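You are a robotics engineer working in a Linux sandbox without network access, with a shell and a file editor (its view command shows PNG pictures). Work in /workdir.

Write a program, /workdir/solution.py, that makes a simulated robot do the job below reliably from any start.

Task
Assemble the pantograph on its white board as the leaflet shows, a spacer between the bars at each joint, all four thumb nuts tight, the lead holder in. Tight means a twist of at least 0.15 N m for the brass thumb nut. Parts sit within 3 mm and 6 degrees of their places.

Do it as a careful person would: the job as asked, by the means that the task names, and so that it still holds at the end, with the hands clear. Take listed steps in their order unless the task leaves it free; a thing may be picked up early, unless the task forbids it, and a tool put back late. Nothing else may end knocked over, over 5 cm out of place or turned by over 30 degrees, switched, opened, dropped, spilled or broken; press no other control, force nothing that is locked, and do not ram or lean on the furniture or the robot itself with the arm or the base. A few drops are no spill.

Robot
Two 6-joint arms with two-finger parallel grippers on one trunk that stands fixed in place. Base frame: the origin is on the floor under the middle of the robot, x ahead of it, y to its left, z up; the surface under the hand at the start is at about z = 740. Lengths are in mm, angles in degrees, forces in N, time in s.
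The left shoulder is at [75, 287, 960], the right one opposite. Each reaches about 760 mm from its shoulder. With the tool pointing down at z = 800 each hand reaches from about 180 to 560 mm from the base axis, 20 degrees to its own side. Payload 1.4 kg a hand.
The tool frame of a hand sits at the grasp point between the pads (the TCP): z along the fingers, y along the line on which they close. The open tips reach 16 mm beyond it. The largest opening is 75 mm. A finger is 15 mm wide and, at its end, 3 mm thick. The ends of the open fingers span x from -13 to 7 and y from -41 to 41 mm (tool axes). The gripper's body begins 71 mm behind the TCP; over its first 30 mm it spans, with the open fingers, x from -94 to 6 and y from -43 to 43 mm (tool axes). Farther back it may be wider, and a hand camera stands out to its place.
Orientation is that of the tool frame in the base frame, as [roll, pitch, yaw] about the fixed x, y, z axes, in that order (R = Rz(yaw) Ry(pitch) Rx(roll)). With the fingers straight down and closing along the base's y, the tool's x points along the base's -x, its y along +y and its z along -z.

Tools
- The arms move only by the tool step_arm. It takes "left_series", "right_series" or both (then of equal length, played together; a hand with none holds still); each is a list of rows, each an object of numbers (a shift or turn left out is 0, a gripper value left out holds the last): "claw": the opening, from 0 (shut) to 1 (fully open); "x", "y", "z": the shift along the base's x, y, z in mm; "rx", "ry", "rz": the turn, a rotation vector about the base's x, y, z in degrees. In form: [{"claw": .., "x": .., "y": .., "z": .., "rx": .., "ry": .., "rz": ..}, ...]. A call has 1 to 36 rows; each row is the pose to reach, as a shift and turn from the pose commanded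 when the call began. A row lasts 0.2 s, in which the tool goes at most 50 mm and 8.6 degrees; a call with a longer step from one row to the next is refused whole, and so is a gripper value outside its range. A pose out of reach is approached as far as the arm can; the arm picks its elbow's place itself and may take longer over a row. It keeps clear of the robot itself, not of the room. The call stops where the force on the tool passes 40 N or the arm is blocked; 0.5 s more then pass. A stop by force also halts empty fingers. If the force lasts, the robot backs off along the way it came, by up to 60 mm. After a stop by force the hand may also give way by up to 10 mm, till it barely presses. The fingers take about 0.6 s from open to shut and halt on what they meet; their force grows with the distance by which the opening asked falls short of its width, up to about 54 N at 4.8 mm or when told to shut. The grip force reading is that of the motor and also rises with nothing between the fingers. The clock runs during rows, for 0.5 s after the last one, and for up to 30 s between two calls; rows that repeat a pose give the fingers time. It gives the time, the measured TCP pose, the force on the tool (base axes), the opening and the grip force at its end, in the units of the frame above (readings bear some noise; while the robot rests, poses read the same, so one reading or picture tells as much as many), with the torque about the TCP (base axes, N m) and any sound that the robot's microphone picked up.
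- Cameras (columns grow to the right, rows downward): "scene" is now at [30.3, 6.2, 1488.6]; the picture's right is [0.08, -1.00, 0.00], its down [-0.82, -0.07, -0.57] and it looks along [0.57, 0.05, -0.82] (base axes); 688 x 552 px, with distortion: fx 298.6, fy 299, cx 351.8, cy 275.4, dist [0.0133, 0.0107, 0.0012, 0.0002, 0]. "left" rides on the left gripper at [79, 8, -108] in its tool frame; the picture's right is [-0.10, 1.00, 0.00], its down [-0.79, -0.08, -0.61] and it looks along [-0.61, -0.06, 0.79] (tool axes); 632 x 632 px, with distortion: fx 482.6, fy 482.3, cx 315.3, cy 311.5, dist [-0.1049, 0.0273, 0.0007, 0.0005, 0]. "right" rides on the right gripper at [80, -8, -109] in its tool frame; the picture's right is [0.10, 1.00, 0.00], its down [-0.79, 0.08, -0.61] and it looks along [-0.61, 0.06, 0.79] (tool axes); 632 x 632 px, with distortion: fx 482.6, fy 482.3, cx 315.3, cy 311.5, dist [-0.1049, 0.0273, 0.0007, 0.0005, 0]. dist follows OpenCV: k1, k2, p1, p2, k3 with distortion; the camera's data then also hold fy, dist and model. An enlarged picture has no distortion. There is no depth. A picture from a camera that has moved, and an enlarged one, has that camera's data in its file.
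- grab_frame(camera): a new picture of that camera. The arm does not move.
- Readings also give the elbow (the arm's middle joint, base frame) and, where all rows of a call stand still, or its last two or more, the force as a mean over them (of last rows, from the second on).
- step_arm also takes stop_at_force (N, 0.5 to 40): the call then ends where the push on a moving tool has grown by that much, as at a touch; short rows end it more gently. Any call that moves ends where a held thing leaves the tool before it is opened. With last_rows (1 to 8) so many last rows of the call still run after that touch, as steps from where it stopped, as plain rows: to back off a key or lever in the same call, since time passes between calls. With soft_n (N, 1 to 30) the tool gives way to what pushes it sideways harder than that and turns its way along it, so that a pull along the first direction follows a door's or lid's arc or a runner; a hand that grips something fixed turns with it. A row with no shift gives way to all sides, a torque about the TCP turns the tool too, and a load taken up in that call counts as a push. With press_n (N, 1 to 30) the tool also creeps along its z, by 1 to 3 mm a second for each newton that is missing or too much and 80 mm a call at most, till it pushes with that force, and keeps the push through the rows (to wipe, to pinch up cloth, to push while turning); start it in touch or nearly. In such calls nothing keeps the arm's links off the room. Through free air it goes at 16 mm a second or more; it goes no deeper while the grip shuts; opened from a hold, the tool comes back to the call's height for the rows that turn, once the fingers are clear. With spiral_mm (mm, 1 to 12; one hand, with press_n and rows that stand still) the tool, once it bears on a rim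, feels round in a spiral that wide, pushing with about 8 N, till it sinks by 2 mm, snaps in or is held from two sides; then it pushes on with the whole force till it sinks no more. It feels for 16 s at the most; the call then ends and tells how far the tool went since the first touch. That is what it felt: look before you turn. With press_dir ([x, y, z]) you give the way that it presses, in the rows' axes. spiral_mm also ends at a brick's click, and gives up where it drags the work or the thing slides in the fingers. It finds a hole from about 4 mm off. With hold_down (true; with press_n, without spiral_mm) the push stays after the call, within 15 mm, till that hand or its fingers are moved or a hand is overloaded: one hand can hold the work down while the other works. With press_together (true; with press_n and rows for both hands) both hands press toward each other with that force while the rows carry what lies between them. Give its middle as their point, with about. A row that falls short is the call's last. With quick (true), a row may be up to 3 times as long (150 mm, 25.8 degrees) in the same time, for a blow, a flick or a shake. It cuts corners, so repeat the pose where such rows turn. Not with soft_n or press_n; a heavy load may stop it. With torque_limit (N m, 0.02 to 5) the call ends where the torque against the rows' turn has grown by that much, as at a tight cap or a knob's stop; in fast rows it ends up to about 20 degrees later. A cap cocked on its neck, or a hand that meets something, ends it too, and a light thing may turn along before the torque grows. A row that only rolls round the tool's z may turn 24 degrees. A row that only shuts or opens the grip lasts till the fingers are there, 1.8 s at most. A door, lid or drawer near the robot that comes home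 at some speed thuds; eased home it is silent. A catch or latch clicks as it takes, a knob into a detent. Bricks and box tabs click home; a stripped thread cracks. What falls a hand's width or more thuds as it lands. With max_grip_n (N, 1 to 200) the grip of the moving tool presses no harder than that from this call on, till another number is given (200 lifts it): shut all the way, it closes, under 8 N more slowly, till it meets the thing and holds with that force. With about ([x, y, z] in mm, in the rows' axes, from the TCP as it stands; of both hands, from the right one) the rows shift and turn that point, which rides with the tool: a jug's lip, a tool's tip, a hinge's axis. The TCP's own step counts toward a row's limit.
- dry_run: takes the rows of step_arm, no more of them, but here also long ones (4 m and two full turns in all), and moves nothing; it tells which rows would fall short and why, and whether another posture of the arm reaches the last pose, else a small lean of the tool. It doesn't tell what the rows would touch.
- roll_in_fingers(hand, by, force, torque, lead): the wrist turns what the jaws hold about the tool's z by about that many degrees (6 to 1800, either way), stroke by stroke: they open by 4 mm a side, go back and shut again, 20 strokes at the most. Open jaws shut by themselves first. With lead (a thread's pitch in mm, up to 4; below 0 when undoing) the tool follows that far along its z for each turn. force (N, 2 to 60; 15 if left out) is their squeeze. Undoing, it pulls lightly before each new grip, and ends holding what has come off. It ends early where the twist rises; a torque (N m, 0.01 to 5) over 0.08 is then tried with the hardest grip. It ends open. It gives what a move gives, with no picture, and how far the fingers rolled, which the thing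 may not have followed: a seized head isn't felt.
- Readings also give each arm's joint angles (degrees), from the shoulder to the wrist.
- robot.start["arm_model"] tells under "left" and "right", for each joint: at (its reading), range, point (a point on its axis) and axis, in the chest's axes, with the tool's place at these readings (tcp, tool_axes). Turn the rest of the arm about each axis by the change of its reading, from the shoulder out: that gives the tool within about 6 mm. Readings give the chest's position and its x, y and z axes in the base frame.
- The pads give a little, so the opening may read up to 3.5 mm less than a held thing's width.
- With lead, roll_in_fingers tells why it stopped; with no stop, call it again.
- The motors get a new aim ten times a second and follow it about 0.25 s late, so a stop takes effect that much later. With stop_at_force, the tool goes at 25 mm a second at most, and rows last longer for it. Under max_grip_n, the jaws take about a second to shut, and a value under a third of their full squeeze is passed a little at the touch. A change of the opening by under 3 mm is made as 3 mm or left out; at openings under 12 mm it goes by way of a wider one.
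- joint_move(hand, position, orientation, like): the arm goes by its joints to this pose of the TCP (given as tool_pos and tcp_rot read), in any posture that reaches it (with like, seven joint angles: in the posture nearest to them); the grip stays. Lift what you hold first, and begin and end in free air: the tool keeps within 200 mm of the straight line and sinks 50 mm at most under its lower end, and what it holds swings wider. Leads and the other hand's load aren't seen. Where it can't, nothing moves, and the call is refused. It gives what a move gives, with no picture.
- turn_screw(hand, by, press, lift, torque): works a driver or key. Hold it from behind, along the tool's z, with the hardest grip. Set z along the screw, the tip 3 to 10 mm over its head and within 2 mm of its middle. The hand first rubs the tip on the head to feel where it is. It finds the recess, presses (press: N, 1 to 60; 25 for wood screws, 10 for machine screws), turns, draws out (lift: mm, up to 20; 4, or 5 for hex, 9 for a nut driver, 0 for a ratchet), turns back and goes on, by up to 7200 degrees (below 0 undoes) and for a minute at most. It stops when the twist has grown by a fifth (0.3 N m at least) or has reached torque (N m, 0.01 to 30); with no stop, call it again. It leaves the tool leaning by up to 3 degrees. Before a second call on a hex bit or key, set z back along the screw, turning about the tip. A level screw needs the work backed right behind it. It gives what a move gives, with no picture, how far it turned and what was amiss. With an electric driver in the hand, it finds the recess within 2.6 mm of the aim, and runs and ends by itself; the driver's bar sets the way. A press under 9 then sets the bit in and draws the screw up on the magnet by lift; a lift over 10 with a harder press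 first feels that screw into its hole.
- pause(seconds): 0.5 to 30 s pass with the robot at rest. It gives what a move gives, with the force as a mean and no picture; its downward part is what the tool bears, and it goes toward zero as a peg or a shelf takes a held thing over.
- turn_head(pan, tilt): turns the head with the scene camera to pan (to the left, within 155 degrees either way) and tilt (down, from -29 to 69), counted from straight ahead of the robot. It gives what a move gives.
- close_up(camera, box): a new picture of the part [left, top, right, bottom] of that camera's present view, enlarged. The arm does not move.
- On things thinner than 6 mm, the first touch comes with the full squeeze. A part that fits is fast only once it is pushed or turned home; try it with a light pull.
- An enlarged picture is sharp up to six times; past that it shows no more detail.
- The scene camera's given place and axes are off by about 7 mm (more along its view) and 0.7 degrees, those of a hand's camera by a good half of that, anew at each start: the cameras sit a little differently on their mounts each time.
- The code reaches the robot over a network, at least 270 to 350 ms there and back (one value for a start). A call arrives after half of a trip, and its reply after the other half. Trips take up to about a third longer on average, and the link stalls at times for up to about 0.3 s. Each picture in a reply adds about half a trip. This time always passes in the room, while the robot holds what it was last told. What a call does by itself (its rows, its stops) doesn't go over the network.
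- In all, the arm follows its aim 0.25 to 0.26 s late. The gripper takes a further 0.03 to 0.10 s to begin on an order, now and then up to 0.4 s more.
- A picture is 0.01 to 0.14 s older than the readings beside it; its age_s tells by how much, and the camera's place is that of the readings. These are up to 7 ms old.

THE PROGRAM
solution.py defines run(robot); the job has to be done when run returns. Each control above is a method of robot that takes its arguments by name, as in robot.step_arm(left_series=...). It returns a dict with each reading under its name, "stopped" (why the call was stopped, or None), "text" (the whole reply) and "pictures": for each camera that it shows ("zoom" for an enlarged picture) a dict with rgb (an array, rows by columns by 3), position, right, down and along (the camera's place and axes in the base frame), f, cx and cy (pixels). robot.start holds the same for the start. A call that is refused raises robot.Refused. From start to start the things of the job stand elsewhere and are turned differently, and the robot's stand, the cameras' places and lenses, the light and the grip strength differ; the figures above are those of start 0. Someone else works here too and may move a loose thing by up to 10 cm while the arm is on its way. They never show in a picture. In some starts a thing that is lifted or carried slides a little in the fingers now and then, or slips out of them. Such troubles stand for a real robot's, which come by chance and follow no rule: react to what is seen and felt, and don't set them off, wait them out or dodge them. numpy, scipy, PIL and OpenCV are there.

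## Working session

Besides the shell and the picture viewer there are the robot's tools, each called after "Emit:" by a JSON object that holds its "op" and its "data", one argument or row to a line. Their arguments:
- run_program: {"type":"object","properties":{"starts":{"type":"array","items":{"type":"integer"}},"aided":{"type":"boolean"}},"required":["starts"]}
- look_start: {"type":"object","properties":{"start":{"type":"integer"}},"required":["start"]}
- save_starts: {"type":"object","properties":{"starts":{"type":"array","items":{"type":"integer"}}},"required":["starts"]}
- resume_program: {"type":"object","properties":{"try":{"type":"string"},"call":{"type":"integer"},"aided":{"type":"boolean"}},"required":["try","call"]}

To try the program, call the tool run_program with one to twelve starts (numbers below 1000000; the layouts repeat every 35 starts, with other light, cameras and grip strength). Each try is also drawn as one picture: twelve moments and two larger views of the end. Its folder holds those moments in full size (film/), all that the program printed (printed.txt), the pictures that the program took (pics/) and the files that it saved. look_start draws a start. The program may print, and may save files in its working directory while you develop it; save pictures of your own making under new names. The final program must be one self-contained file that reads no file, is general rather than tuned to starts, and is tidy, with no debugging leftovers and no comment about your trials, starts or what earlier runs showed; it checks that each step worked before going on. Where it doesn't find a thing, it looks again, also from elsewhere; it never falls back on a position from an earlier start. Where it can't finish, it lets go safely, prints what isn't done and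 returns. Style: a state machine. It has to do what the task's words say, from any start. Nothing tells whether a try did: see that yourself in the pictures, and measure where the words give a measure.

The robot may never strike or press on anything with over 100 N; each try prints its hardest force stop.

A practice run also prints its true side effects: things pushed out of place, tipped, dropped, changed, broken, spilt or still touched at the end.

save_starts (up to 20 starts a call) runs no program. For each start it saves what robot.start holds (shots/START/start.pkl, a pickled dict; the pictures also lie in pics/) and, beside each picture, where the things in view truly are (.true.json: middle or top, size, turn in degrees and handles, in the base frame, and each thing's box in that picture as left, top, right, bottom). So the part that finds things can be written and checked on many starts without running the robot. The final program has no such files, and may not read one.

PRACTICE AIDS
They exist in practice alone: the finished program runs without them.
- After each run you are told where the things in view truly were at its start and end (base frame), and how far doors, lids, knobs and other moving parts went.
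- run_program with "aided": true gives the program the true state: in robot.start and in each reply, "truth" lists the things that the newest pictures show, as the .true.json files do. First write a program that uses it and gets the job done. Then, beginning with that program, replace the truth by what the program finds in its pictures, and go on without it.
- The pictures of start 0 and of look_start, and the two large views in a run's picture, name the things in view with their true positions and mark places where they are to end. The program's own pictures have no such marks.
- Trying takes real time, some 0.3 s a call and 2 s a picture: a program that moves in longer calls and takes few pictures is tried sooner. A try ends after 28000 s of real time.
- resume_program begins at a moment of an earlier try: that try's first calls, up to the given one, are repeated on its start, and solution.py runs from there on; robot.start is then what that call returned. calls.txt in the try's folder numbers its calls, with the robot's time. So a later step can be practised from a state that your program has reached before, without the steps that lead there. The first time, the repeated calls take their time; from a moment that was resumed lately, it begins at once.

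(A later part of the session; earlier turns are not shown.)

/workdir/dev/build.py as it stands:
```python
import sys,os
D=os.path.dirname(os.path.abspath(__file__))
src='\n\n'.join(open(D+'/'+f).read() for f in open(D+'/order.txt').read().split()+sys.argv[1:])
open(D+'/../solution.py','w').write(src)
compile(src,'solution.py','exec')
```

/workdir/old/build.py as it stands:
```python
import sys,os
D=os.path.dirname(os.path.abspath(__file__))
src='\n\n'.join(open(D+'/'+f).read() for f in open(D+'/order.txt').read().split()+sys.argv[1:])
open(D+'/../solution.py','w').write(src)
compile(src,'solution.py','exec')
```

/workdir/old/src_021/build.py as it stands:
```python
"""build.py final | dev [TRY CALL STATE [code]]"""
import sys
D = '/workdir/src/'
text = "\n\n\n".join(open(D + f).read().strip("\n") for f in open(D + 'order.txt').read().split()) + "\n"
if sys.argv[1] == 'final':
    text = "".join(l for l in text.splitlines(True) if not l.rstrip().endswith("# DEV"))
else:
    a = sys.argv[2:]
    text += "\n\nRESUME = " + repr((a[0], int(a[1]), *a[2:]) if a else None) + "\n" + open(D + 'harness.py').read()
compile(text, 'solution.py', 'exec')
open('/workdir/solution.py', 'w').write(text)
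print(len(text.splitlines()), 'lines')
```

```bash
cd /workdir; cat src/t_job.py src/harness.py src/build.py src/lib.py
```

```text
import sys; sys.path.insert(0,'/workdir/src')
import lib
from lib import *
from t_plan import scene_of, R as R0
class Fake:
    Refused=KeyError
    def __init__(s):
        s.start=R0.start; s.t=0; s.calls=0; s.T={}; s.gap={h:75.0 for h in SIDE}
        for h in SIDE:
            r,p,y=s.start[h+'_tcp_rot']; s.T[h]=pose(turn(2,y)@turn(1,p)@turn(0,r),s.start[h+'_tool_pos'])
    def step_arm(s,**k):
        h=[h for h in SIDE if h+'_series' in k][0]; rows=k[h+'_series']; assert len(rows)<=36
        T0=s.T[h]; stopped=None; s.calls+=1; s.t+=0.85
        for r in rows:
            T=displaced(T0,np.array([r[q] for q in ('x','y','z','rx','ry','rz')]))
            d=norm(difference(T,s.T[h]).reshape(2,3)); assert (d<np.array([50,8.6])*(3 if k.get('quick') else 1)).all(),d
            s.T[h]=T; s.t+=0.2
            if 'claw' in r:
                g=r['claw']*75 or ((NUT_WIDTH if job.state in (State.RUN_DOWN,State.TIGHTEN) else job.grasp.width)-1.4)
                s.t+=0.5*(g!=s.gap[h]); s.gap[h]=g
            if 'torque_limit' in k and job.nut.turned-r['rz']>2160+k['torque_limit']/0.0085: stopped='torque'; break
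        out={'stopped':stopped,'text':''}
        for h in SIDE:
            out[h+'_tcp_rot']=Rotation.from_matrix(s.T[h][:3,:3]).as_euler('xyz',degrees=True); out[h+'_tool_pos']=s.T[h][:3,3]; out[h+'_finger_gap']=s.gap[h]
        return out
def pic(v):
    robot.t+=0.55; robot.calls+=1; return v
lib.sight_loose=lambda sc,a,p: pic(p.pose)
lib.sight_load=lambda a,k: pic(False)
lib.sight_board=lambda sc,a: pic(sc.board)
lib.sight_mounted=lambda sc,a,p: pic(p.pose)
lib.viewpoint=lambda sc,a,p,t,s,g: t
lib.status=lambda a:''
last=[0,0]
out=[]
def cp(j):
    if VERB: print(f'{robot.calls} {robot.t:.0f} cpu {time.process_time():.0f}',j.state.name)
    if j.state in (State.SEEK,State.RECOVER) or len(GOALS)-len(j.open_goals())>=int(os.environ.get('N',99)):
        out.append('FAIL' if j.state in (State.SEEK,State.RECOVER) else ''); raise StopIteration
lib.checkpoint=cp
VERB=sys.argv[1]=='v'
def lg(*a):
    if VERB and a[0] in ('FETCH','TIGHTEN','TROUBLE','CARRY'): print('    ',*a)
    if a[0]=='FETCH': out.append(f"{a[1].split()[0][:3]}{a[4]:.0f}{a[2][0].upper()}{a[8]:.0f}w{a[10]:.0f}m{a[18]:.0f}"+(f"!s{a[12]}r{abs(a[16])*10:.0f}" if a[14] else ''))
    if a[0]=='CARRY': out[-1]+=f">{a[4]:.0f}"+('' if a[1] else '+')
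    if a[0]=='TIGHTEN': out[-1]+=f"/{a[2][0]}{4*a[3]-4}p{a[4]:.0f}m{a[5]:.0f}"
lib.log=lg
for n in sys.argv[2:]:
    robot=Fake(); job=Job(robot); job.scene=scene_of(int(n),flip=sys.argv[1]=='f'); job.state=State.CHOOSE; job.scene.survey=lambda:None; out.clear()
    job.is_calibrated=True
    t0=time.process_time()
    try: job.run()
    except StopIteration: pass
    print(n,'sim',round(robot.t),'cpu',round(time.process_time()-t0),*out,flush=True)
import pickle as _pickle
import glob as _glob
import traceback as _traceback
import time as _time


class Spy:
    """Dev only: counts calls, keeps a log, saves and loads checkpoints."""
    def __init__(self, robot):
        self._robot, self.calls, self.start, self.Refused = robot, RESUME[1] if RESUME else 0, robot.start, robot.Refused
        self.troubles = 0
        self.file, self.raw = open("log.txt", "a"), open("raw.txt", "a")
        self.now, self.last_truth, self.reply, self.t0 = robot.start.get("time_s", 0), [], robot.start, _time.time()

    def __getattr__(self, name):
        if name.startswith("__"):
        method = getattr(self._robot, name)
        def call(**k):
            self.calls += 1
            reply = method(**k)
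            self.now = reply.get("time_s", self.now)
            if name in ("grab_frame", "close_up"):
                self.last_truth = reply.get("truth", [])
            else:
                self.reply = reply
            plain = ("time_s", "chest", "head pan") + tuple(h + k for h in ("left", "right") for k in (
                "_tool_pos", "_tcp_rot", "_wrist_force", "_mean force", "_ft_torque", "_finger_gap", "_grip_force", "_joint angles", "_elbow", " joints allow"))
            odd = [l for l in reply["text"].split("\n") if l.strip() and not l.startswith(plain + ("stops so far",)) and "torque grew" not in l] if name not in ("grab_frame", "close_up") else []
            if odd:
                log("TEXT", name, odd)
            hands = [h for h in ("left", "right") if h + "_series" in k or k.get("hand") == h]
            print(self.calls, self.now, name, {q: (len(v) if q.endswith("series") else v) for q, v in k.items()},
                  *[reply.get(h + q) for h in hands for q in ("_tool_pos", "_tcp_rot", "_wrist_force", "_ft_torque", "_finger_gap", "_grip_force")], file=self.raw, flush=True)
            return reply
        return call


def log(*a):
    np.set_printoptions(suppress=True, linewidth=250, precision=1)
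    a = [round(float(v), 2) if isinstance(v, (float, np.floating)) else v for v in a]
    print(f"[{SPY.calls} {SPY.now:.0f}s]", *a, file=SPY.file, flush=True)


def status(arm):
    return "F" + str(SPY.reply.get(arm.hand + "_wrist_force")) + " T" + str(SPY.reply.get(arm.hand + "_ft_torque")) + f" gap {arm.gap}"


def versus(T, kind):
    """The estimate minus the truth, both relative to the board."""
    try:
        skin = kind.shape.skin
        centre = apply(T, (skin.min(0) + skin.max(0)) / 2)
        board = [t for t in SPY.last_truth if t["name"] == "pantograph board"]
        if board:
            SPY.board = flat(*board[0]["centre"][:2], BOARD_TOP, board[0]["yaw"] + 90)
        things = [t for t in SPY.last_truth if t["name"].split()[-1] == kind.name.split()[-1]]
        if not things:
            return ""
        centre = apply(SPY.board @ inv(SPY.job.scene.board), centre)
        t = min(things, key=lambda t: norm(centre - t["centre"]))
        return f"truth {t['centre']} tilt {t['tilt']} yaw {t['yaw']} d {(centre - t['centre']).round(1)} mytilt {tilt(T):.1f}"
    except Exception as e:
        return ""


def _names():
    named = {id(v): k for k, v in globals().items() if isinstance(v, (Shape, Kind)) or isinstance(v, type) and v.__module__ == Spy.__module__}
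    named.update({id(g): f"GOALS[{i}]" for i, g in enumerate(GOALS)})
    named.update({id(v.shape): f"{k}.shape" for k, v in globals().items() if isinstance(v, Kind)})
    named.update({id(s): f"State.{s.name}" for s in State})
    return named


def checkpoint(job):
    SPY.job = job
    log("==", job.state.name, f"real {_time.time() - SPY.t0:.0f} cpu {_time.process_time():.0f}")
    named = _names()
    class P(_pickle.Pickler):
        def persistent_id(self, o):
            if isinstance(o, Spy):
                return "SPY"
            if id(o) in named:
                return named[id(o)]
            if isinstance(o, Relief):
                return "None"
            if isinstance(o, np.ndarray) and o.ndim == 3 and o.shape[0] > 400 and o.shape[1] > 400:
                return f"np.zeros({o.shape}, np.uint8)"
    with open(f"state_{SPY.calls:04d}_{job.state.name}.pkl", "wb") as f:
        P(f).dump(job)
    SPY.troubles += job.state is State.RECOVER
    if job.state.name == STOP or SPY.troubles > 7 or _time.time() - SPY.t0 > 8400:
        raise Enough()


class Enough(Exception):
    pass


def load_state(path):
    class U(_pickle.Unpickler):
        def persistent_load(self, key):
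            return eval(key)
    job = U(open(path, "rb")).load()
    if job.route is not None:
        job.route.relief = job.scene.relief(job.route.part)
    return job


class Runner:
    def __init__(self, job):
        self.job = job

    def run(self):
        try:
            self.job.run()
        except Enough:
            log("STOPPED")
        except Exception:
            log("CRASH", _traceback.format_exc())
            raise
        log("END", [g.name for g in self.job.open_goals()])


def resume(robot):
    if not RESUME:
        return Runner(Job(robot))
    job = load_state(sorted(_glob.glob(f"/workdir/runs/{RESUME[0]}/state_{RESUME[1]:04d}_{RESUME[2]}*.pkl"))[0])
    if RESUME[3:]:
        globals()["job"] = job
        SPY.job = job
        try:
            exec(open(RESUME[3]).read() if RESUME[3].endswith(".py") else RESUME[3], globals())
        except Exception:
            log("CRASH", _traceback.format_exc())
            job.state = State.DONE
    return Runner(job)


def spy(robot):
    global SPY
    SPY = Spy(robot)
    import os
    log({k: v for k, v in os.environ.items() if "THREAD" in k}, cv2.getNumThreads())
    return SPY


def overlay(view, things, covers=(), name=""):
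    img = ((view.rgb / 255.) ** 0.8 * 255).astype(np.uint8)
    for u in view.project(visible_edges(view, things, covers)[0]):
        cv2.circle(img, (int(u[0] * 16), int(u[1] * 16)), 12, (255, 0, 255), -1, cv2.LINE_AA, 4)
    cv2.imwrite(f"ov_{SPY.calls:04d}{name}.jpg", img[..., ::-1], [cv2.IMWRITE_JPEG_QUALITY, 80])
"""build.py final | dev [TRY CALL STATE [code]]"""
import os, sys
D = '/workdir/src/'
text = "\n\n\n".join(open(D + f).read().strip("\n") for f in open(D + 'order.txt').read().split()) + "\n"
if sys.argv[1] == 'final':
    text = "".join(l for l in text.splitlines(True) if not l.rstrip().endswith("# DEV"))
else:
    a = sys.argv[2:]
    text += "\n\nRESUME = " + repr((a[0], int(a[1]), *a[2:]) if a else None) + f"\nSTOP = {os.environ.get('STOP')!r}\n" + open(D + 'harness.py').read()
compile(text, 'solution.py', 'exec')
open('/workdir/solution.py', 'w').write(text)
print(len(text.splitlines()), 'lines')
import os,json,glob,pickle,sys,time
from PIL import Image
sys.path.insert(0,'/workdir/dev')
from mont import mont
from layouts import layout
D='/workdir/src'
for _f in open(D+'/order.txt').read().split():
    exec(compile(open(D+'/'+_f).read(),_f,'exec'))
np.set_printoptions(suppress=True,linewidth=170,precision=2)
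def loadfile(f):
    p=json.load(open(f[:-4]+'.json')); p['rgb']=np.array(Image.open(f).convert('RGB')); return p
def loadpic(run,n):
    return loadfile(glob.glob(f'/workdir/runs/{run}*/pics/{n:03d}_*.png')[0])
def draw(view,bodies,covers=(),up=1,img=None,col=(255,0,255),gamma=0.8):
    if img is None:
        img=cv2.resize(((view.rgb/255.)**gamma*255).astype(np.uint8),None,fx=up,fy=up,interpolation=cv2.INTER_CUBIC)
    if bodies:
        p=view.project(visible_edges(view,bodies,covers)[0])
        for u in (p+0.5)*up-0.5: cv2.circle(img,(int(u[0]*16),int(u[1]*16)),10,col,-1,cv2.LINE_AA,4)
    return img
SURVEYS=(0,1,3,4,5,7,9,12,13,19,25,32)
def survey_pics(s):
    return [loadfile(f) for f in sorted(glob.glob(f'/workdir/runs/008_start{s}/pics/*.png'))[-4:]]
class FakeArm:
    def __init__(s,c):
        s.c=c; s.pose=c['pose']; s.gap=c['gap']; s.hand=c['hand']; s.load=None
    @property
    def carried(s): return Body(s.load.shape,s.pose@s.load.pose)
    def look(s,*a):
        v=View.of(loadfile(s.c['file'])); v.camera=s.c['camera']; v.covers=[Body(finger_solids(round(s.gap)),s.pose,1.0)]
        return v
def case(c):
    sc=Scene(None); sc.board=c['board']; sc.mats={globals()[k]:T for k,T in c['mats'].items()}; sc.leaflet=c['leaflet']; sc.front=c['front']; sc.greys=c['greys']
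    for p,(T,g) in zip(sc.parts,c['parts']): p.pose=T; p.goal=None if g is None else GOALS[g]
    arm=FakeArm(c); part=None if c['part'] is None else sc.parts[c['part']]
    if c['load'] is not None: arm.load=Body(part.kind.shape,c['load'])
    return sc,arm,part
def cases(run): return pickle.load(open(glob.glob(f'/workdir/cases/{run}*.pkl')[0],'rb'))
def log(*a): pass
def overlay(*a,**k): pass
def versus(*a): return ''
```

```bash
cd /workdir; cat src/t_plan.py | head -40; ls /tmp/scene*.pkl; ls runs | tail -15
(nohup python3 src/t_job.py n 0 14 27 11 13 16 17 18 21 > /tmp/j1.txt 2>&1 &) ; (nohup python3 src/t_job.py n 25 9 6 4 23 1 3 5 7 > /tmp/j2.txt 2>&1 &); sleep 240; cat /tmp/j1.txt /tmp/j2.txt
```

```text
import sys; sys.path.insert(0,'/workdir/src')
import lib
from lib import *
lib.log=lambda *a:None
class R: start=pickle.load(open('/workdir/shots/0/start.pkl','rb'))
NAMES={'long brown bar':BROWN,'short pale bar':PALE,'long blue bar':BLUE,'black pivot':BLACK,'white spacer':SPACER,'red tracer pivot':RED,'green pencil socket':GREEN,'orange lead holder':HOLDER,'brass thumb nut':NUT}
def scene_of(n,flip=0,seed=0):
    sc=Scene(None); rng=np.random.default_rng(seed+n)
    if os.path.exists(f'/tmp/scene{n}.pkl') and not seed:
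        sc.board,m,sc.leaflet,sc.front,ps=pickle.load(open(f'/tmp/scene{n}.pkl','rb'))
        sc.mats={RACK:m[0],STANDS:m[1]}
        for p,T in zip(sc.parts,ps): p.pose=T
        return sc
    L=layout(n); g=lambda nm:[t for t in L if t['name']==nm]
    b=g('pantograph board')[0]; br=g('long brown bar')[0]['centre']
    sc.board=flat(*b['centre'][:2],BOARD_TOP,b['yaw']+90)
    sc.mats={RACK:flat(br[0],br[1]+30,MAT_TOP),STANDS:flat(br[0],br[1]-590,MAT_TOP)}
    sc.leaflet=flat(br[0]+200,br[1]-285,TABLE); sc.front=br[0]-197
    for nm,k in NAMES.items():
        ps=sc.loose(k)
        if k is NUT:
            for p,y in zip(ps,(90,35,-20,-75)): p.pose=sc.mats[STANDS]@flat(-105,y,0)
            continue
        if k is SPACER:
            for p,y in zip(ps,(90,35,-20,-75)): p.pose=sc.mats[STANDS]@flat(-25,y,8)
            continue
        for p,t in zip(ps,g(nm)):
            s=k.shape.skin; c=(s.min(0)+s.max(0))/2
            Rm=turn(2,t['yaw']+(180*flip if k is BLUE else 0)) if t['tilt']<3 else turn(2,rng.uniform(0,360))@turn(1,90)
            p.pose=pose(Rm,np.array(t['centre'])-Rm@c)
            if t['tilt']>3: p.pose=raised(p.pose,-sc.ground().clearance(p.pose[None],s)[0])
    return sc
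def plan(n,flip=0,seed=0,verb=False):
    sc=scene_of(n,flip,seed); arms=[Arm(R,h) for h in SIDE]; out=[]; t0=time.time(); hops=0
    for goal in GOALS[:int(os.environ.get('N',99))]:
        routes=[Route(sc,arms,p,goal) for p in sc.loose(goal.kind) if p.pose is not None]
        routes.sort(key=lambda r:r.pick(False)[0])
        for r in routes:
            c,arm,gr=r.pick()
            if np.isfinite(c): break
/tmp/scene0.pkl
/tmp/scene1.pkl
/tmp/scene11.pkl
/tmp/scene12.pkl
/tmp/scene13.pkl
/tmp/scene14.pkl
/tmp/scene15.pkl
/tmp/scene16.pkl
/tmp/scene17.pkl
/tmp/scene18.pkl
/tmp/scene19.pkl
/tmp/scene20.pkl
/tmp/scene21.pkl
/tmp/scene25.pkl
/tmp/scene27.pkl
/tmp/scene3.pkl
/tmp/scene32.pkl
/tmp/scene34.pkl
/tmp/scene4.pkl
/tmp/scene5.pkl
/tmp/scene6.pkl
/tmp/scene7.pkl
/tmp/scene8.pkl
/tmp/scene9.pkl
024_start56
024_start62
024_start69
025_start70
025_start72
025_start81
025_start83
025_start84
025_start86
025_start87
025_start91
025_start93
025_start95
025_start96
025_start97
0 sim 1598 cpu 42 gre1R36w14m34>35 red1R35w6m42>35 bla13R40w20m19>40+ bla7L10w20m52>10+ bla3L42w6m13>48 bla6R52w6m56>52 bla3R48w6m9>48 lon0L20w22m56>20 sho0L20w22m53>20 spa3L44w20m30>44 spa4L48w20m8>48 spa2R35w20m62>35 spa2R35w20m56>35 sho0L20w22m45>20 lon6L20w22m41>20+ lon1R20w22m55>20 thu2L44w25m57>44/l56p48m14 thu1L35w25m26>35/l96p28m23 thu1R35w25m52>35/r80p44m25 thu1R35w25m56>35/l192p10m21 lea1R40w12m26>40
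14 sim 1386 cpu 55 gre1R28w14m37>28 red1R28w6m59>28 bla3R48w6m45>48 bla13R40w20m23>40+ bla7L0w20m23>0+ bla3L44w6m22>46 bla17R44w6m18!s0r3>44+ bla6L44w6m58!s0r0>46+ bla0L10w6m38!s0r0>10 lon0L0w22m30>0 sho0L10w22m46>10 spa1L28w20m40>28 spa2L35w20m35>35 spa1R28w20m22>28 spa1R28w20m65>28 sho0L10w22m39>10 lon5L10w22m37>10+ lon1L10w22m29>10 thu0L20w25m50>20/l120p20m19 thu0L20w25m28>20/l192p0m26 thu1R28w25m50>28/l184p10m26 thu1R28w25m43>28/l192p0m27 lea1R28w12m30>28
27 sim 1350 cpu 48 gre0R10w20m44>10 red1R35w6m34>35 bla3R48w6m42>48 bla10R44w20m28>44+ bla3L44w6m60>46 bla16R44w20m18!s24r0>44+ bla6L44w6m60!s0r0>46+ bla0L10w6m35!s0r0>10 lon0L10w22m50>10 sho0L10w22m47>10 spa1L28w20m22>28 spa2L40w20m30>40 spa1R28w20m64>28 spa1R20w20m67>20 sho0L10w22m41>10 lon2L10w22m15>10 thu1L28w25m52>28/l104p28m23 thu1L28w25m32>28/l200p0m22 thu1R28w25m49>28/l200p10m16 thu0R20w25m51>20/l192p0m26 lea1R28w12m27>28
11 sim 1545 cpu 35 gre0R20w14m53>20 bla2L44w6m25>44 bla6R52w6m58>52 red3R48w6m22>48 bla8L48w20m43>42+ bla1L28w6m48>28 lon0L20w22m62>20 sho0L20w22m61>20 spa2L44w20m44>44 spa3L44w20m17>44 spa2R40w20m61>40 spa2R28w20m68>28 sho0L10w22m39>10 lon6L10w22m30>10+ lon1R28w22m63>28 thu2L44w25m58>44/l64p48m20 thu1L35w25m32>35/l120p28m24 thu1R40w25m49>40/l88p40m30 thu1R35w25m50>35/l184p10m24 lea1R35w12m22>35
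13 sim 1495 cpu 46 gre1R20w14m32>20 red2R40w6m32>40 bla2L40w6m57>40 bla4R10w6m37>10+ bla0L20w6m57>20 bla17L38w6m7!s-16r6>55+ bla1L28w6m71!s0r0>28 lon0L10w22m36>10 sho0L10w22m40>10 spa2L40w20m43>40 spa2L40w20m19>40 spa2R44w20m59>44 spa2R35w20m69>35 sho0L10w22m22>10 lon7L20w22m18>20+ lon2L28w22m23>28 thu2L40w25m58>40/l64p44m21 thu1L35w25m38>35/l120p20m18 thu1L40w25m31>40/l104p35m27 thu1R35w25m54>35/l200p0m19 lea1R40w12m27>40
25 sim 1467 cpu 50 gre2R41w14m33>40 red9R0w20m20>0+ red3R38w6m19>52 bla2R44w6m52>44 bla2R44w6m24>44 bla14R48w47m9!s8r0>48+ bla4R38w6m8!s0r0>52 lon0L10w22m43>10 sho0L10w22m41>10 spa3R44w20m56>44 spa2R40w20m63>40 spa1R28w20m62>28 spa1R20w20m54>20 sho0L10w22m36>10 lon7L10w22m36>10+ lon2L32w22m28>32 thu1L40w25m38>40/l72p44m19 thu1R40w25m50>40/l136p20m22 thu1R28w25m57>28/r104p28m23 thu0R20w25m57>20/l184p10m26 lea1R40w12m31>40
9 sim 1523 cpu 46 gre0R20w20m39>20 red0R20w6m45>20 bla3R48w6m51>48 bla8R28w20m52>28+ bla4L44w6m48>46 bla13R54w6m27>23+ bla5R40w6m11>50 lon0L20w22m64>20 sho1L20w22m63>20 spa3R44w20m58>44 spa2R35w20m57>35 spa1R28w20m68>28 spa1R20w20m61>20 sho1L28w22m70>28 lon7L10w22m38>10+ lon2R35w22m28>35 thu3R48w25m43>48/r60p52m17 thu1R35w25m52>35/l96p28m18 thu1R28w25m54>28/r104p28m20 thu0R20w25m59>20/r200p10m16 lea1R35w12m28>35
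6 sim 1291 cpu 48 gre0R0w20m37>0 red0R10w6m58>10 bla2R40w6m37>40 bla2R40w6m23>40 bla11R35w20m30>35+ bla6L44w6m53>46+ bla0L10w6m49>10 lon0L0w22m43>0 sho0L10w22m56>10 spa1L28w20m42>28 spa2L35w20m34>35 spa0R20w20m24>20 spa1R10w20m59>10 sho0L0w22m36>0 lon1L0w22m26>0 thu1L20w25m49>20/l112p28m23 thu1L20w25m20>20/l192p0m24 thu0R20w25m39>20/l192p10m19 thu0R10w25m41>10/r200p10m17 lea0R20w12m42>20
4 sim 1563 cpu 38 gre1R28w14m31>28 red2R44w6m26>44 bla12R38w20m56>20+ bla7L10w20m54>10+ bla3L42w6m12>48 bla6R44w6m21>44+ bla0L20w6m59>20 bla1R40w6m66>40 lon0L20w22m60>20 sho0L10w22m42>10 spa2L40w20m30>40 spa3L48w20m21>48 spa2R40w20m63>40 spa2R35w20m63>35 sho0L10w22m35>10 lon6L10w22m22>10+ lon2L24w22m22>24 thu2L44w25m54>44/l72p48m20 thu1L35w25m24>35/l120p28m29 thu1R40w25m51>40/l88p35m25 thu1R35w25m54>35/l184p10m26 lea1R40w12m29>40
23 sim 1411 cpu 35 gre0R20w20m39>20 red1R28w6m39>28 bla2R44w6m46>44 bla2R40w6m20>40 bla2R44w6m23>44 lon0L20w22m61>20 sho0L20w22m58>20 spa2R44w20m60>44 spa2R35w20m68>35 spa1R20w20m61>20 spa1R10w20m42>10 sho0L20w22m56>20 lon7L10w22m27>10+ lon3R44w22m30>44 thu2R44w25m48>44/r64p48m20 thu1R35w25m56>35/l120p28m26 thu0R20w25m62>20/r120p28m26 thu0R10w25m57>10/r192p10m21 lea1R40w12m35>40
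```

```bash
cd /workdir; cat /tmp/j1.txt /tmp/j2.txt | cut -c1-330 | tail -22 | awk 'length>0' | grep -v "^0 \|^14 \|^27 \|^11 \|^13 \|^25 \|^9 \|^6 \|^4 \|^23 "; STOP=CHECK python3 src/build.py dev
```

```text
2130 lines
```

Emit:
{"op": "run_program", "data": {
  "starts": [83,84,97,70,86,96],
  "aided": true
}}

```text
start 83: the program ran to its end; ended at 205 s after 90 calls; force stops 0; side effects: none; picture: runs/026_start83/film.png
truly, at the start (base frame, mm): pantograph board middle [568.0, 145.0, 763.0], turned -90.0 degrees; long brown bar middle [553.0, 425.0, 764.0], turned 0.0 degrees; short pale bar middle [553.0, 485.0, 764.0], turned 0.0 degrees; long blue bar middle [553.0, 543.0, 764.0], turned 0.0 degrees; short pale bar middle [553.0, 367.0, 764.0], turned 0.0 degrees; black pivot middle [667.0, -5.0, 758.0], turned 109.0 degrees; white spacer middle [528.0, -75.0, 759.0], turned -90.0 degrees; black pivot middle [533.0, -276.0, 772.0], turned -27.0 degrees; white spacer middle [528.0, -130.0, 759.0], turned -90.0 degrees; black pivot middle [507.0, -39.0, 772.0], turned 178.0 degrees; white spacer middle [528.0, -185.0, 759.0], turned -90.0 degrees; red tracer pivot middle [679.0, -265.0, 772.0], turned -15.0 degrees; white spacer middle [528.0, -240.0, 759.0], turned -90.0 degrees; green pencil socket middle [588.0, -209.0, 769.0], turned 146.0 degrees; orange lead holder middle [671.0, -185.0, 803.0], turned -90.0 degrees; brass thumb nut middle [448.0, -75.0, 755.0], turned -90.0 degrees
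truly, at the end (base frame, mm): pantograph board middle [568.0, 145.0, 763.0], turned -90.0 degrees; long brown bar middle [553.0, 425.0, 764.0], turned 0.0 degrees; short pale bar middle [553.0, 485.0, 764.0], turned 0.0 degrees; long blue bar middle [553.0, 543.0, 764.0], turned 0.0 degrees; short pale bar middle [553.0, 367.0, 764.0], turned 0.0 degrees; black pivot middle [667.0, -5.0, 758.0], turned 109.0 degrees; white spacer middle [528.0, -75.0, 759.0], turned -90.0 degrees; white spacer middle [528.0, -130.0, 759.0], turned -90.0 degrees; black pivot middle [507.0, -39.0, 772.0], turned 178.0 degrees; green pencil socket middle [485.0, 23.0, 770.0], turned 179.0 degrees; orange lead holder middle [671.0, -185.0, 803.0], turned -90.0 degrees; brass thumb nut middle [448.0, -75.0, 755.0], turned -90.0 degrees; brass thumb nut middle [462.0, -130.0, 755.0], turned 99.0 degrees; brass thumb nut middle [448.0, -185.0, 755.0], turned -90.0 degrees; pivot board middle [553.0, -165.0, 765.0], turned -90.0 degrees; pantograph leaflet middle [834.0, 213.0, 873.0], turned -91.0 degrees

start 84: the program ran to its end; ended at 197 s after 85 calls; force stops 0; side effects: none; picture: runs/026_start84/film.png
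truly, at the start (base frame, mm): pantograph board middle [469.0, 149.0, 763.0], turned -90.0 degrees; long brown bar middle [503.0, 425.0, 764.0], turned 0.0 degrees; short pale bar middle [503.0, 485.0, 764.0], turned 0.0 degrees; long blue bar middle [503.0, 543.0, 764.0], turned 0.0 degrees; short pale bar middle [503.0, 367.0, 764.0], turned 0.0 degrees; black pivot middle [689.0, -250.0, 750.0], turned -123.0 degrees; white spacer middle [478.0, -75.0, 759.0], turned -90.0 degrees; black pivot middle [472.0, -281.0, 772.0], turned 101.0 degrees; white spacer middle [478.0, -130.0, 759.0], turned -90.0 degrees; black pivot middle [685.0, -165.0, 750.0], turned -65.0 degrees; white spacer middle [478.0, -185.0, 759.0], turned -90.0 degrees; red tracer pivot middle [547.0, -229.0, 772.0], turned 10.0 degrees; white spacer middle [478.0, -240.0, 759.0], turned -90.0 degrees; green pencil socket middle [603.0, -140.0, 769.0], turned 130.0 degrees; orange lead holder middle [620.0, -185.0, 803.0], turned -90.0 degrees; brass thumb nut middle [398.0, -75.0, 755.0], turned -90.0 degrees
truly, at the end (base frame, mm): pantograph board middle [469.0, 149.0, 763.0], turned -90.0 degrees; long brown bar middle [503.0, 425.0, 764.0], turned 0.0 degrees; short pale bar middle [503.0, 485.0, 764.0], turned 0.0 degrees; long blue bar middle [503.0, 543.0, 764.0], turned 0.0 degrees; short pale bar middle [503.0, 367.0, 764.0], turned 0.0 degrees; black pivot middle [689.0, -250.0, 750.0], turned -123.0 degrees; black pivot middle [685.0, -165.0, 750.0], turned -65.0 degrees; green pencil socket middle [386.0, 27.0, 770.0], turned -179.0 degrees; orange lead holder middle [620.0, -185.0, 803.0], turned -90.0 degrees; brass thumb nut middle [398.0, -75.0, 755.0], turned -90.0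 degrees; brass thumb nut middle [398.0, -130.0, 755.0], turned -90.0 degrees; brass thumb nut middle [398.0, -185.0, 755.0], turned -90.0 degrees; brass thumb nut middle [398.0, -240.0, 755.0], turned -90.0 degrees; pivot board middle [503.0, -165.0, 765.0], turned -90.0 degrees; bar board middle [503.0, 455.0, 750.0], turned -90.0 degrees; pantograph leaflet middle [783.0, 145.0, 873.0], turned -90.0 degrees

start 97: the program ran to its end; ended at 204 s after 88 calls; force stops 0; side effects: none; picture: runs/026_start97/film.png
truly, at the start (base frame, mm): pantograph board middle [480.0, 96.0, 763.0], turned -84.0 degrees; long brown bar middle [503.0, 375.0, 764.0], turned 0.0 degrees; short pale bar middle [503.0, 435.0, 764.0], turned 0.0 degrees; long blue bar middle [503.0, 493.0, 764.0], turned 0.0 degrees; short pale bar middle [503.0, 317.0, 764.0], turned 0.0 degrees; black pivot middle [690.0, -175.0, 750.0], turned 156.0 degrees; white spacer middle [478.0, -125.0, 759.0], turned -90.0 degrees; black pivot middle [513.0, -211.0, 772.0], turned -163.0 degrees; white spacer middle [478.0, -180.0, 759.0], turned -90.0 degrees; black pivot middle [685.0, -121.0, 750.0], turned -118.0 degrees; white spacer middle [478.0, -235.0, 759.0], turned -90.0 degrees; red tracer pivot middle [619.0, -181.0, 772.0], turned -159.0 degrees; white spacer middle [478.0, -290.0, 759.0], turned -90.0 degrees; green pencil socket middle [508.0, -327.0, 769.0], turned 158.0 degrees; orange lead holder middle [620.0, -235.0, 803.0], turned -90.0 degrees; brass thumb nut middle [398.0, -125.0, 755.0], turned -90.0 degrees
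truly, at the end (base frame, mm): pantograph board middle [480.0, 96.0, 763.0], turned -84.0 degrees; long brown bar middle [503.0, 375.0, 764.0], turned 0.0 degrees; short pale bar middle [503.0, 435.0, 764.0], turned 0.0 degrees; long blue bar middle [503.0, 493.0, 764.0], turned 0.0 degrees; short pale bar middle [503.0, 317.0, 764.0], turned 0.0 degrees; white spacer middle [478.0, -125.0, 759.0], turned -90.0 degrees; white spacer middle [478.0, -180.0, 759.0], turned -90.0 degrees; green pencil socket middle [410.0, -34.0, 770.0], turned -175.0 degrees; orange lead holder middle [620.0, -235.0, 803.0], turned -90.0 degrees; brass thumb nut middle [398.0, -125.0, 755.0], turned -90.0 degrees; brass thumb nut middle [398.0, -180.0, 755.0], turned -90.0 degrees; pivot board middle [503.0, -215.0, 765.0], turned -90.0 degrees; pantograph leaflet middle [783.0, 95.0, 873.0], turned -90.0 degrees; bar board middle [503.0, 405.0, 750.0], turned -90.0 degrees

start 70: the program ran to its end; ended at 207 s after 96 calls; force stops 0; side effects: none; picture: runs/026_start70/film.png
truly, at the start (base frame, mm): pantograph board middle [565.0, 92.0, 763.0], turned -95.0 degrees; long brown bar middle [553.0, 375.0, 764.0], turned 0.0 degrees; short pale bar middle [553.0, 435.0, 764.0], turned 0.0 degrees; long blue bar middle [553.0, 493.0, 764.0], turned 0.0 degrees; short pale bar middle [553.0, 317.0, 764.0], turned 0.0 degrees; black pivot middle [652.0, -384.0, 750.0], turned 115.0 degrees; white spacer middle [528.0, -125.0, 759.0], turned -90.0 degrees; black pivot middle [547.0, -333.0, 772.0], turned 102.0 degrees; white spacer middle [528.0, -180.0, 759.0], turned -90.0 degrees; black pivot middle [702.0, -105.0, 772.0], turned -12.0 degrees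; white spacer middle [528.0, -235.0, 759.0], turned -90.0 degrees; red tracer pivot middle [631.0, -240.0, 772.0], turned -93.0 degrees; white spacer middle [528.0, -290.0, 759.0], turned -90.0 degrees; green pencil socket middle [654.0, -296.0, 769.0], turned -69.0 degrees; orange lead holder middle [671.0, -235.0, 803.0], turned -90.0 degrees; brass thumb nut middle [448.0, -125.0, 755.0], turned -90.0 degrees
truly, at the end (base frame, mm): pantograph board middle [565.0, 92.0, 763.0], turned -95.0 degrees; long brown bar middle [553.0, 375.0, 764.0], turned 0.0 degrees; short pale bar middle [553.0, 435.0, 764.0], turned 0.0 degrees; long blue bar middle [553.0, 493.0, 764.0], turned 0.0 degrees; short pale bar middle [553.0, 317.0, 764.0], turned 0.0 degrees; white spacer middle [528.0, -125.0, 759.0], turned -90.0 degrees; black pivot middle [547.0, -333.0, 772.0], turned 102.0 degrees; white spacer middle [528.0, -180.0, 759.0], turned -90.0 degrees; white spacer middle [528.0, -235.0, 759.0], turned -90.0 degrees; white spacer middle [528.0, -290.0, 759.0], turned -90.0 degrees; green pencil socket middle [471.0, -22.0, 770.0], turned -5.0 degrees; orange lead holder middle [671.0, -235.0, 803.0], turned -90.0 degrees; brass thumb nut middle [448.0, -125.0, 755.0], turned -90.0 degrees; brass thumb nut middle [436.0, -172.0, 755.0], turned -70.0 degrees; brass thumb nut middle [448.0, -235.0, 755.0], turned -90.0 degrees; brass thumb nut middle [448.0, -290.0, 755.0], turned -90.0 degrees

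start 86: the program ran to its end; ended at 211 s after 91 calls; force stops 0; side effects: none; picture: runs/026_start86/film.png
truly, at the start (base frame, mm): pantograph board middle [520.0, 2.0, 763.0], turned -91.0 degrees; long brown bar middle [503.0, 275.0, 764.0], turned 0.0 degrees; short pale bar middle [503.0, 335.0, 764.0], turned 0.0 degrees; long blue bar middle [503.0, 393.0, 764.0], turned 0.0 degrees; short pale bar middle [503.0, 217.0, 764.0], turned 0.0 degrees; black pivot middle [557.0, -150.0, 758.0], turned -69.0 degrees; white spacer middle [478.0, -225.0, 759.0], turned -90.0 degrees; black pivot middle [615.0, -286.0, 772.0], turned 49.0 degrees; white spacer middle [478.0, -280.0, 759.0], turned -90.0 degrees; black pivot middle [645.0, -236.0, 772.0], turned -105.0 degrees; white spacer middle [478.0, -335.0, 759.0], turned -90.0 degrees; white spacer middle [478.0, -390.0, 759.0], turned -90.0 degrees; brass thumb nut middle [398.0, -225.0, 755.0], turned -90.0 degrees; brass thumb nut middle [398.0, -280.0, 755.0], turned -90.0 degrees; brass thumb nut middle [398.0, -335.0, 755.0], turned -90.0 degrees; brass thumb nut middle [398.0, -390.0, 755.0], turned -90.0 degrees
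truly, at the end (base frame, mm): pantograph board middle [520.0, 2.0, 763.0], turned -91.0 degrees; long brown bar middle [503.0, 275.0, 764.0], turned 0.0 degrees; short pale bar middle [503.0, 335.0, 764.0], turned 0.0 degrees; long blue bar middle [503.0, 393.0, 764.0], turned 0.0 degrees; short pale bar middle [503.0, 217.0, 764.0], turned 0.0 degrees; black pivot middle [557.0, -150.0, 758.0], turned -69.0 degrees; white spacer middle [478.0, -225.0, 759.0], turned -90.0 degrees; black pivot middle [615.0, -286.0, 772.0], turned 49.0 degrees; white spacer middle [478.0, -280.0, 759.0], turned -90.0 degrees; white spacer middle [478.0, -335.0, 759.0], turned -90.0 degrees; white spacer middle [478.0, -390.0, 759.0], turned -90.0 degrees; green pencil socket middle [435.0, -119.0, 770.0], turned 89.0 degrees; brass thumb nut middle [398.0, -225.0, 755.0], turned -90.0 degrees; brass thumb nut middle [398.0, -280.0, 755.0], turned -90.0 degrees; brass thumb nut middle [398.0, -335.0, 755.0], turned -90.0 degrees; brass thumb nut middle [398.0, -390.0, 755.0], turned -90.0 degrees

start 96: the program ran to its end; ended at 198 s after 84 calls; force stops 0; side effects: none; picture: runs/026_start96/film.png
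truly, at the start (base frame, mm): pantograph board middle [446.0, 89.0, 763.0], turned -91.0 degrees; long brown bar middle [453.0, 375.0, 764.0], turned 0.0 degrees; short pale bar middle [453.0, 435.0, 764.0], turned 0.0 degrees; long blue bar middle [453.0, 493.0, 764.0], turned 0.0 degrees; short pale bar middle [453.0, 317.0, 764.0], turned 0.0 degrees; black pivot middle [611.0, -309.0, 772.0], turned 60.0 degrees; white spacer middle [435.0, -124.0, 759.0], turned -88.0 degrees; black pivot middle [474.0, -196.0, 772.0], turned -175.0 degrees; white spacer middle [437.0, -179.0, 759.0], turned -88.0 degrees; black pivot middle [543.0, -108.0, 772.0], turned 147.0 degrees; white spacer middle [439.0, -234.0, 759.0], turned -88.0 degrees; red tracer pivot middle [453.0, -338.0, 772.0], turned -46.0 degrees; white spacer middle [441.0, -289.0, 759.0], turned -88.0 degrees; green pencil socket middle [549.0, -173.0, 769.0], turned 13.0 degrees; orange lead holder middle [581.0, -228.0, 803.0], turned -88.0 degrees; brass thumb nut middle [355.0, -127.0, 755.0], turned -88.0 degrees
truly, at the end (base frame, mm): pantograph board middle [446.0, 89.0, 763.0], turned -91.0 degrees; long brown bar middle [453.0, 375.0, 764.0], turned 0.0 degrees; short pale bar middle [453.0, 435.0, 764.0], turned 0.0 degrees; long blue bar middle [453.0, 493.0, 764.0], turned 0.0 degrees; short pale bar middle [453.0, 317.0, 764.0], turned 0.0 degrees; white spacer middle [435.0, -124.0, 759.0], turned -88.0 degrees; white spacer middle [437.0, -179.0, 759.0], turned -88.0 degrees; green pencil socket middle [361.0, -32.0, 770.0], turned -1.0 degrees; brass thumb nut middle [355.0, -127.0, 755.0], turned -88.0 degrees; brass thumb nut middle [362.0, -193.0, 755.0], turned 159.0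 degrees; pivot board middle [463.0, -213.0, 765.0], turned -88.0 degrees; bar board middle [453.0, 405.0, 750.0], turned -90.0 degrees; pantograph leaflet middle [741.0, 129.0, 873.0], turned -93.0 degrees
```

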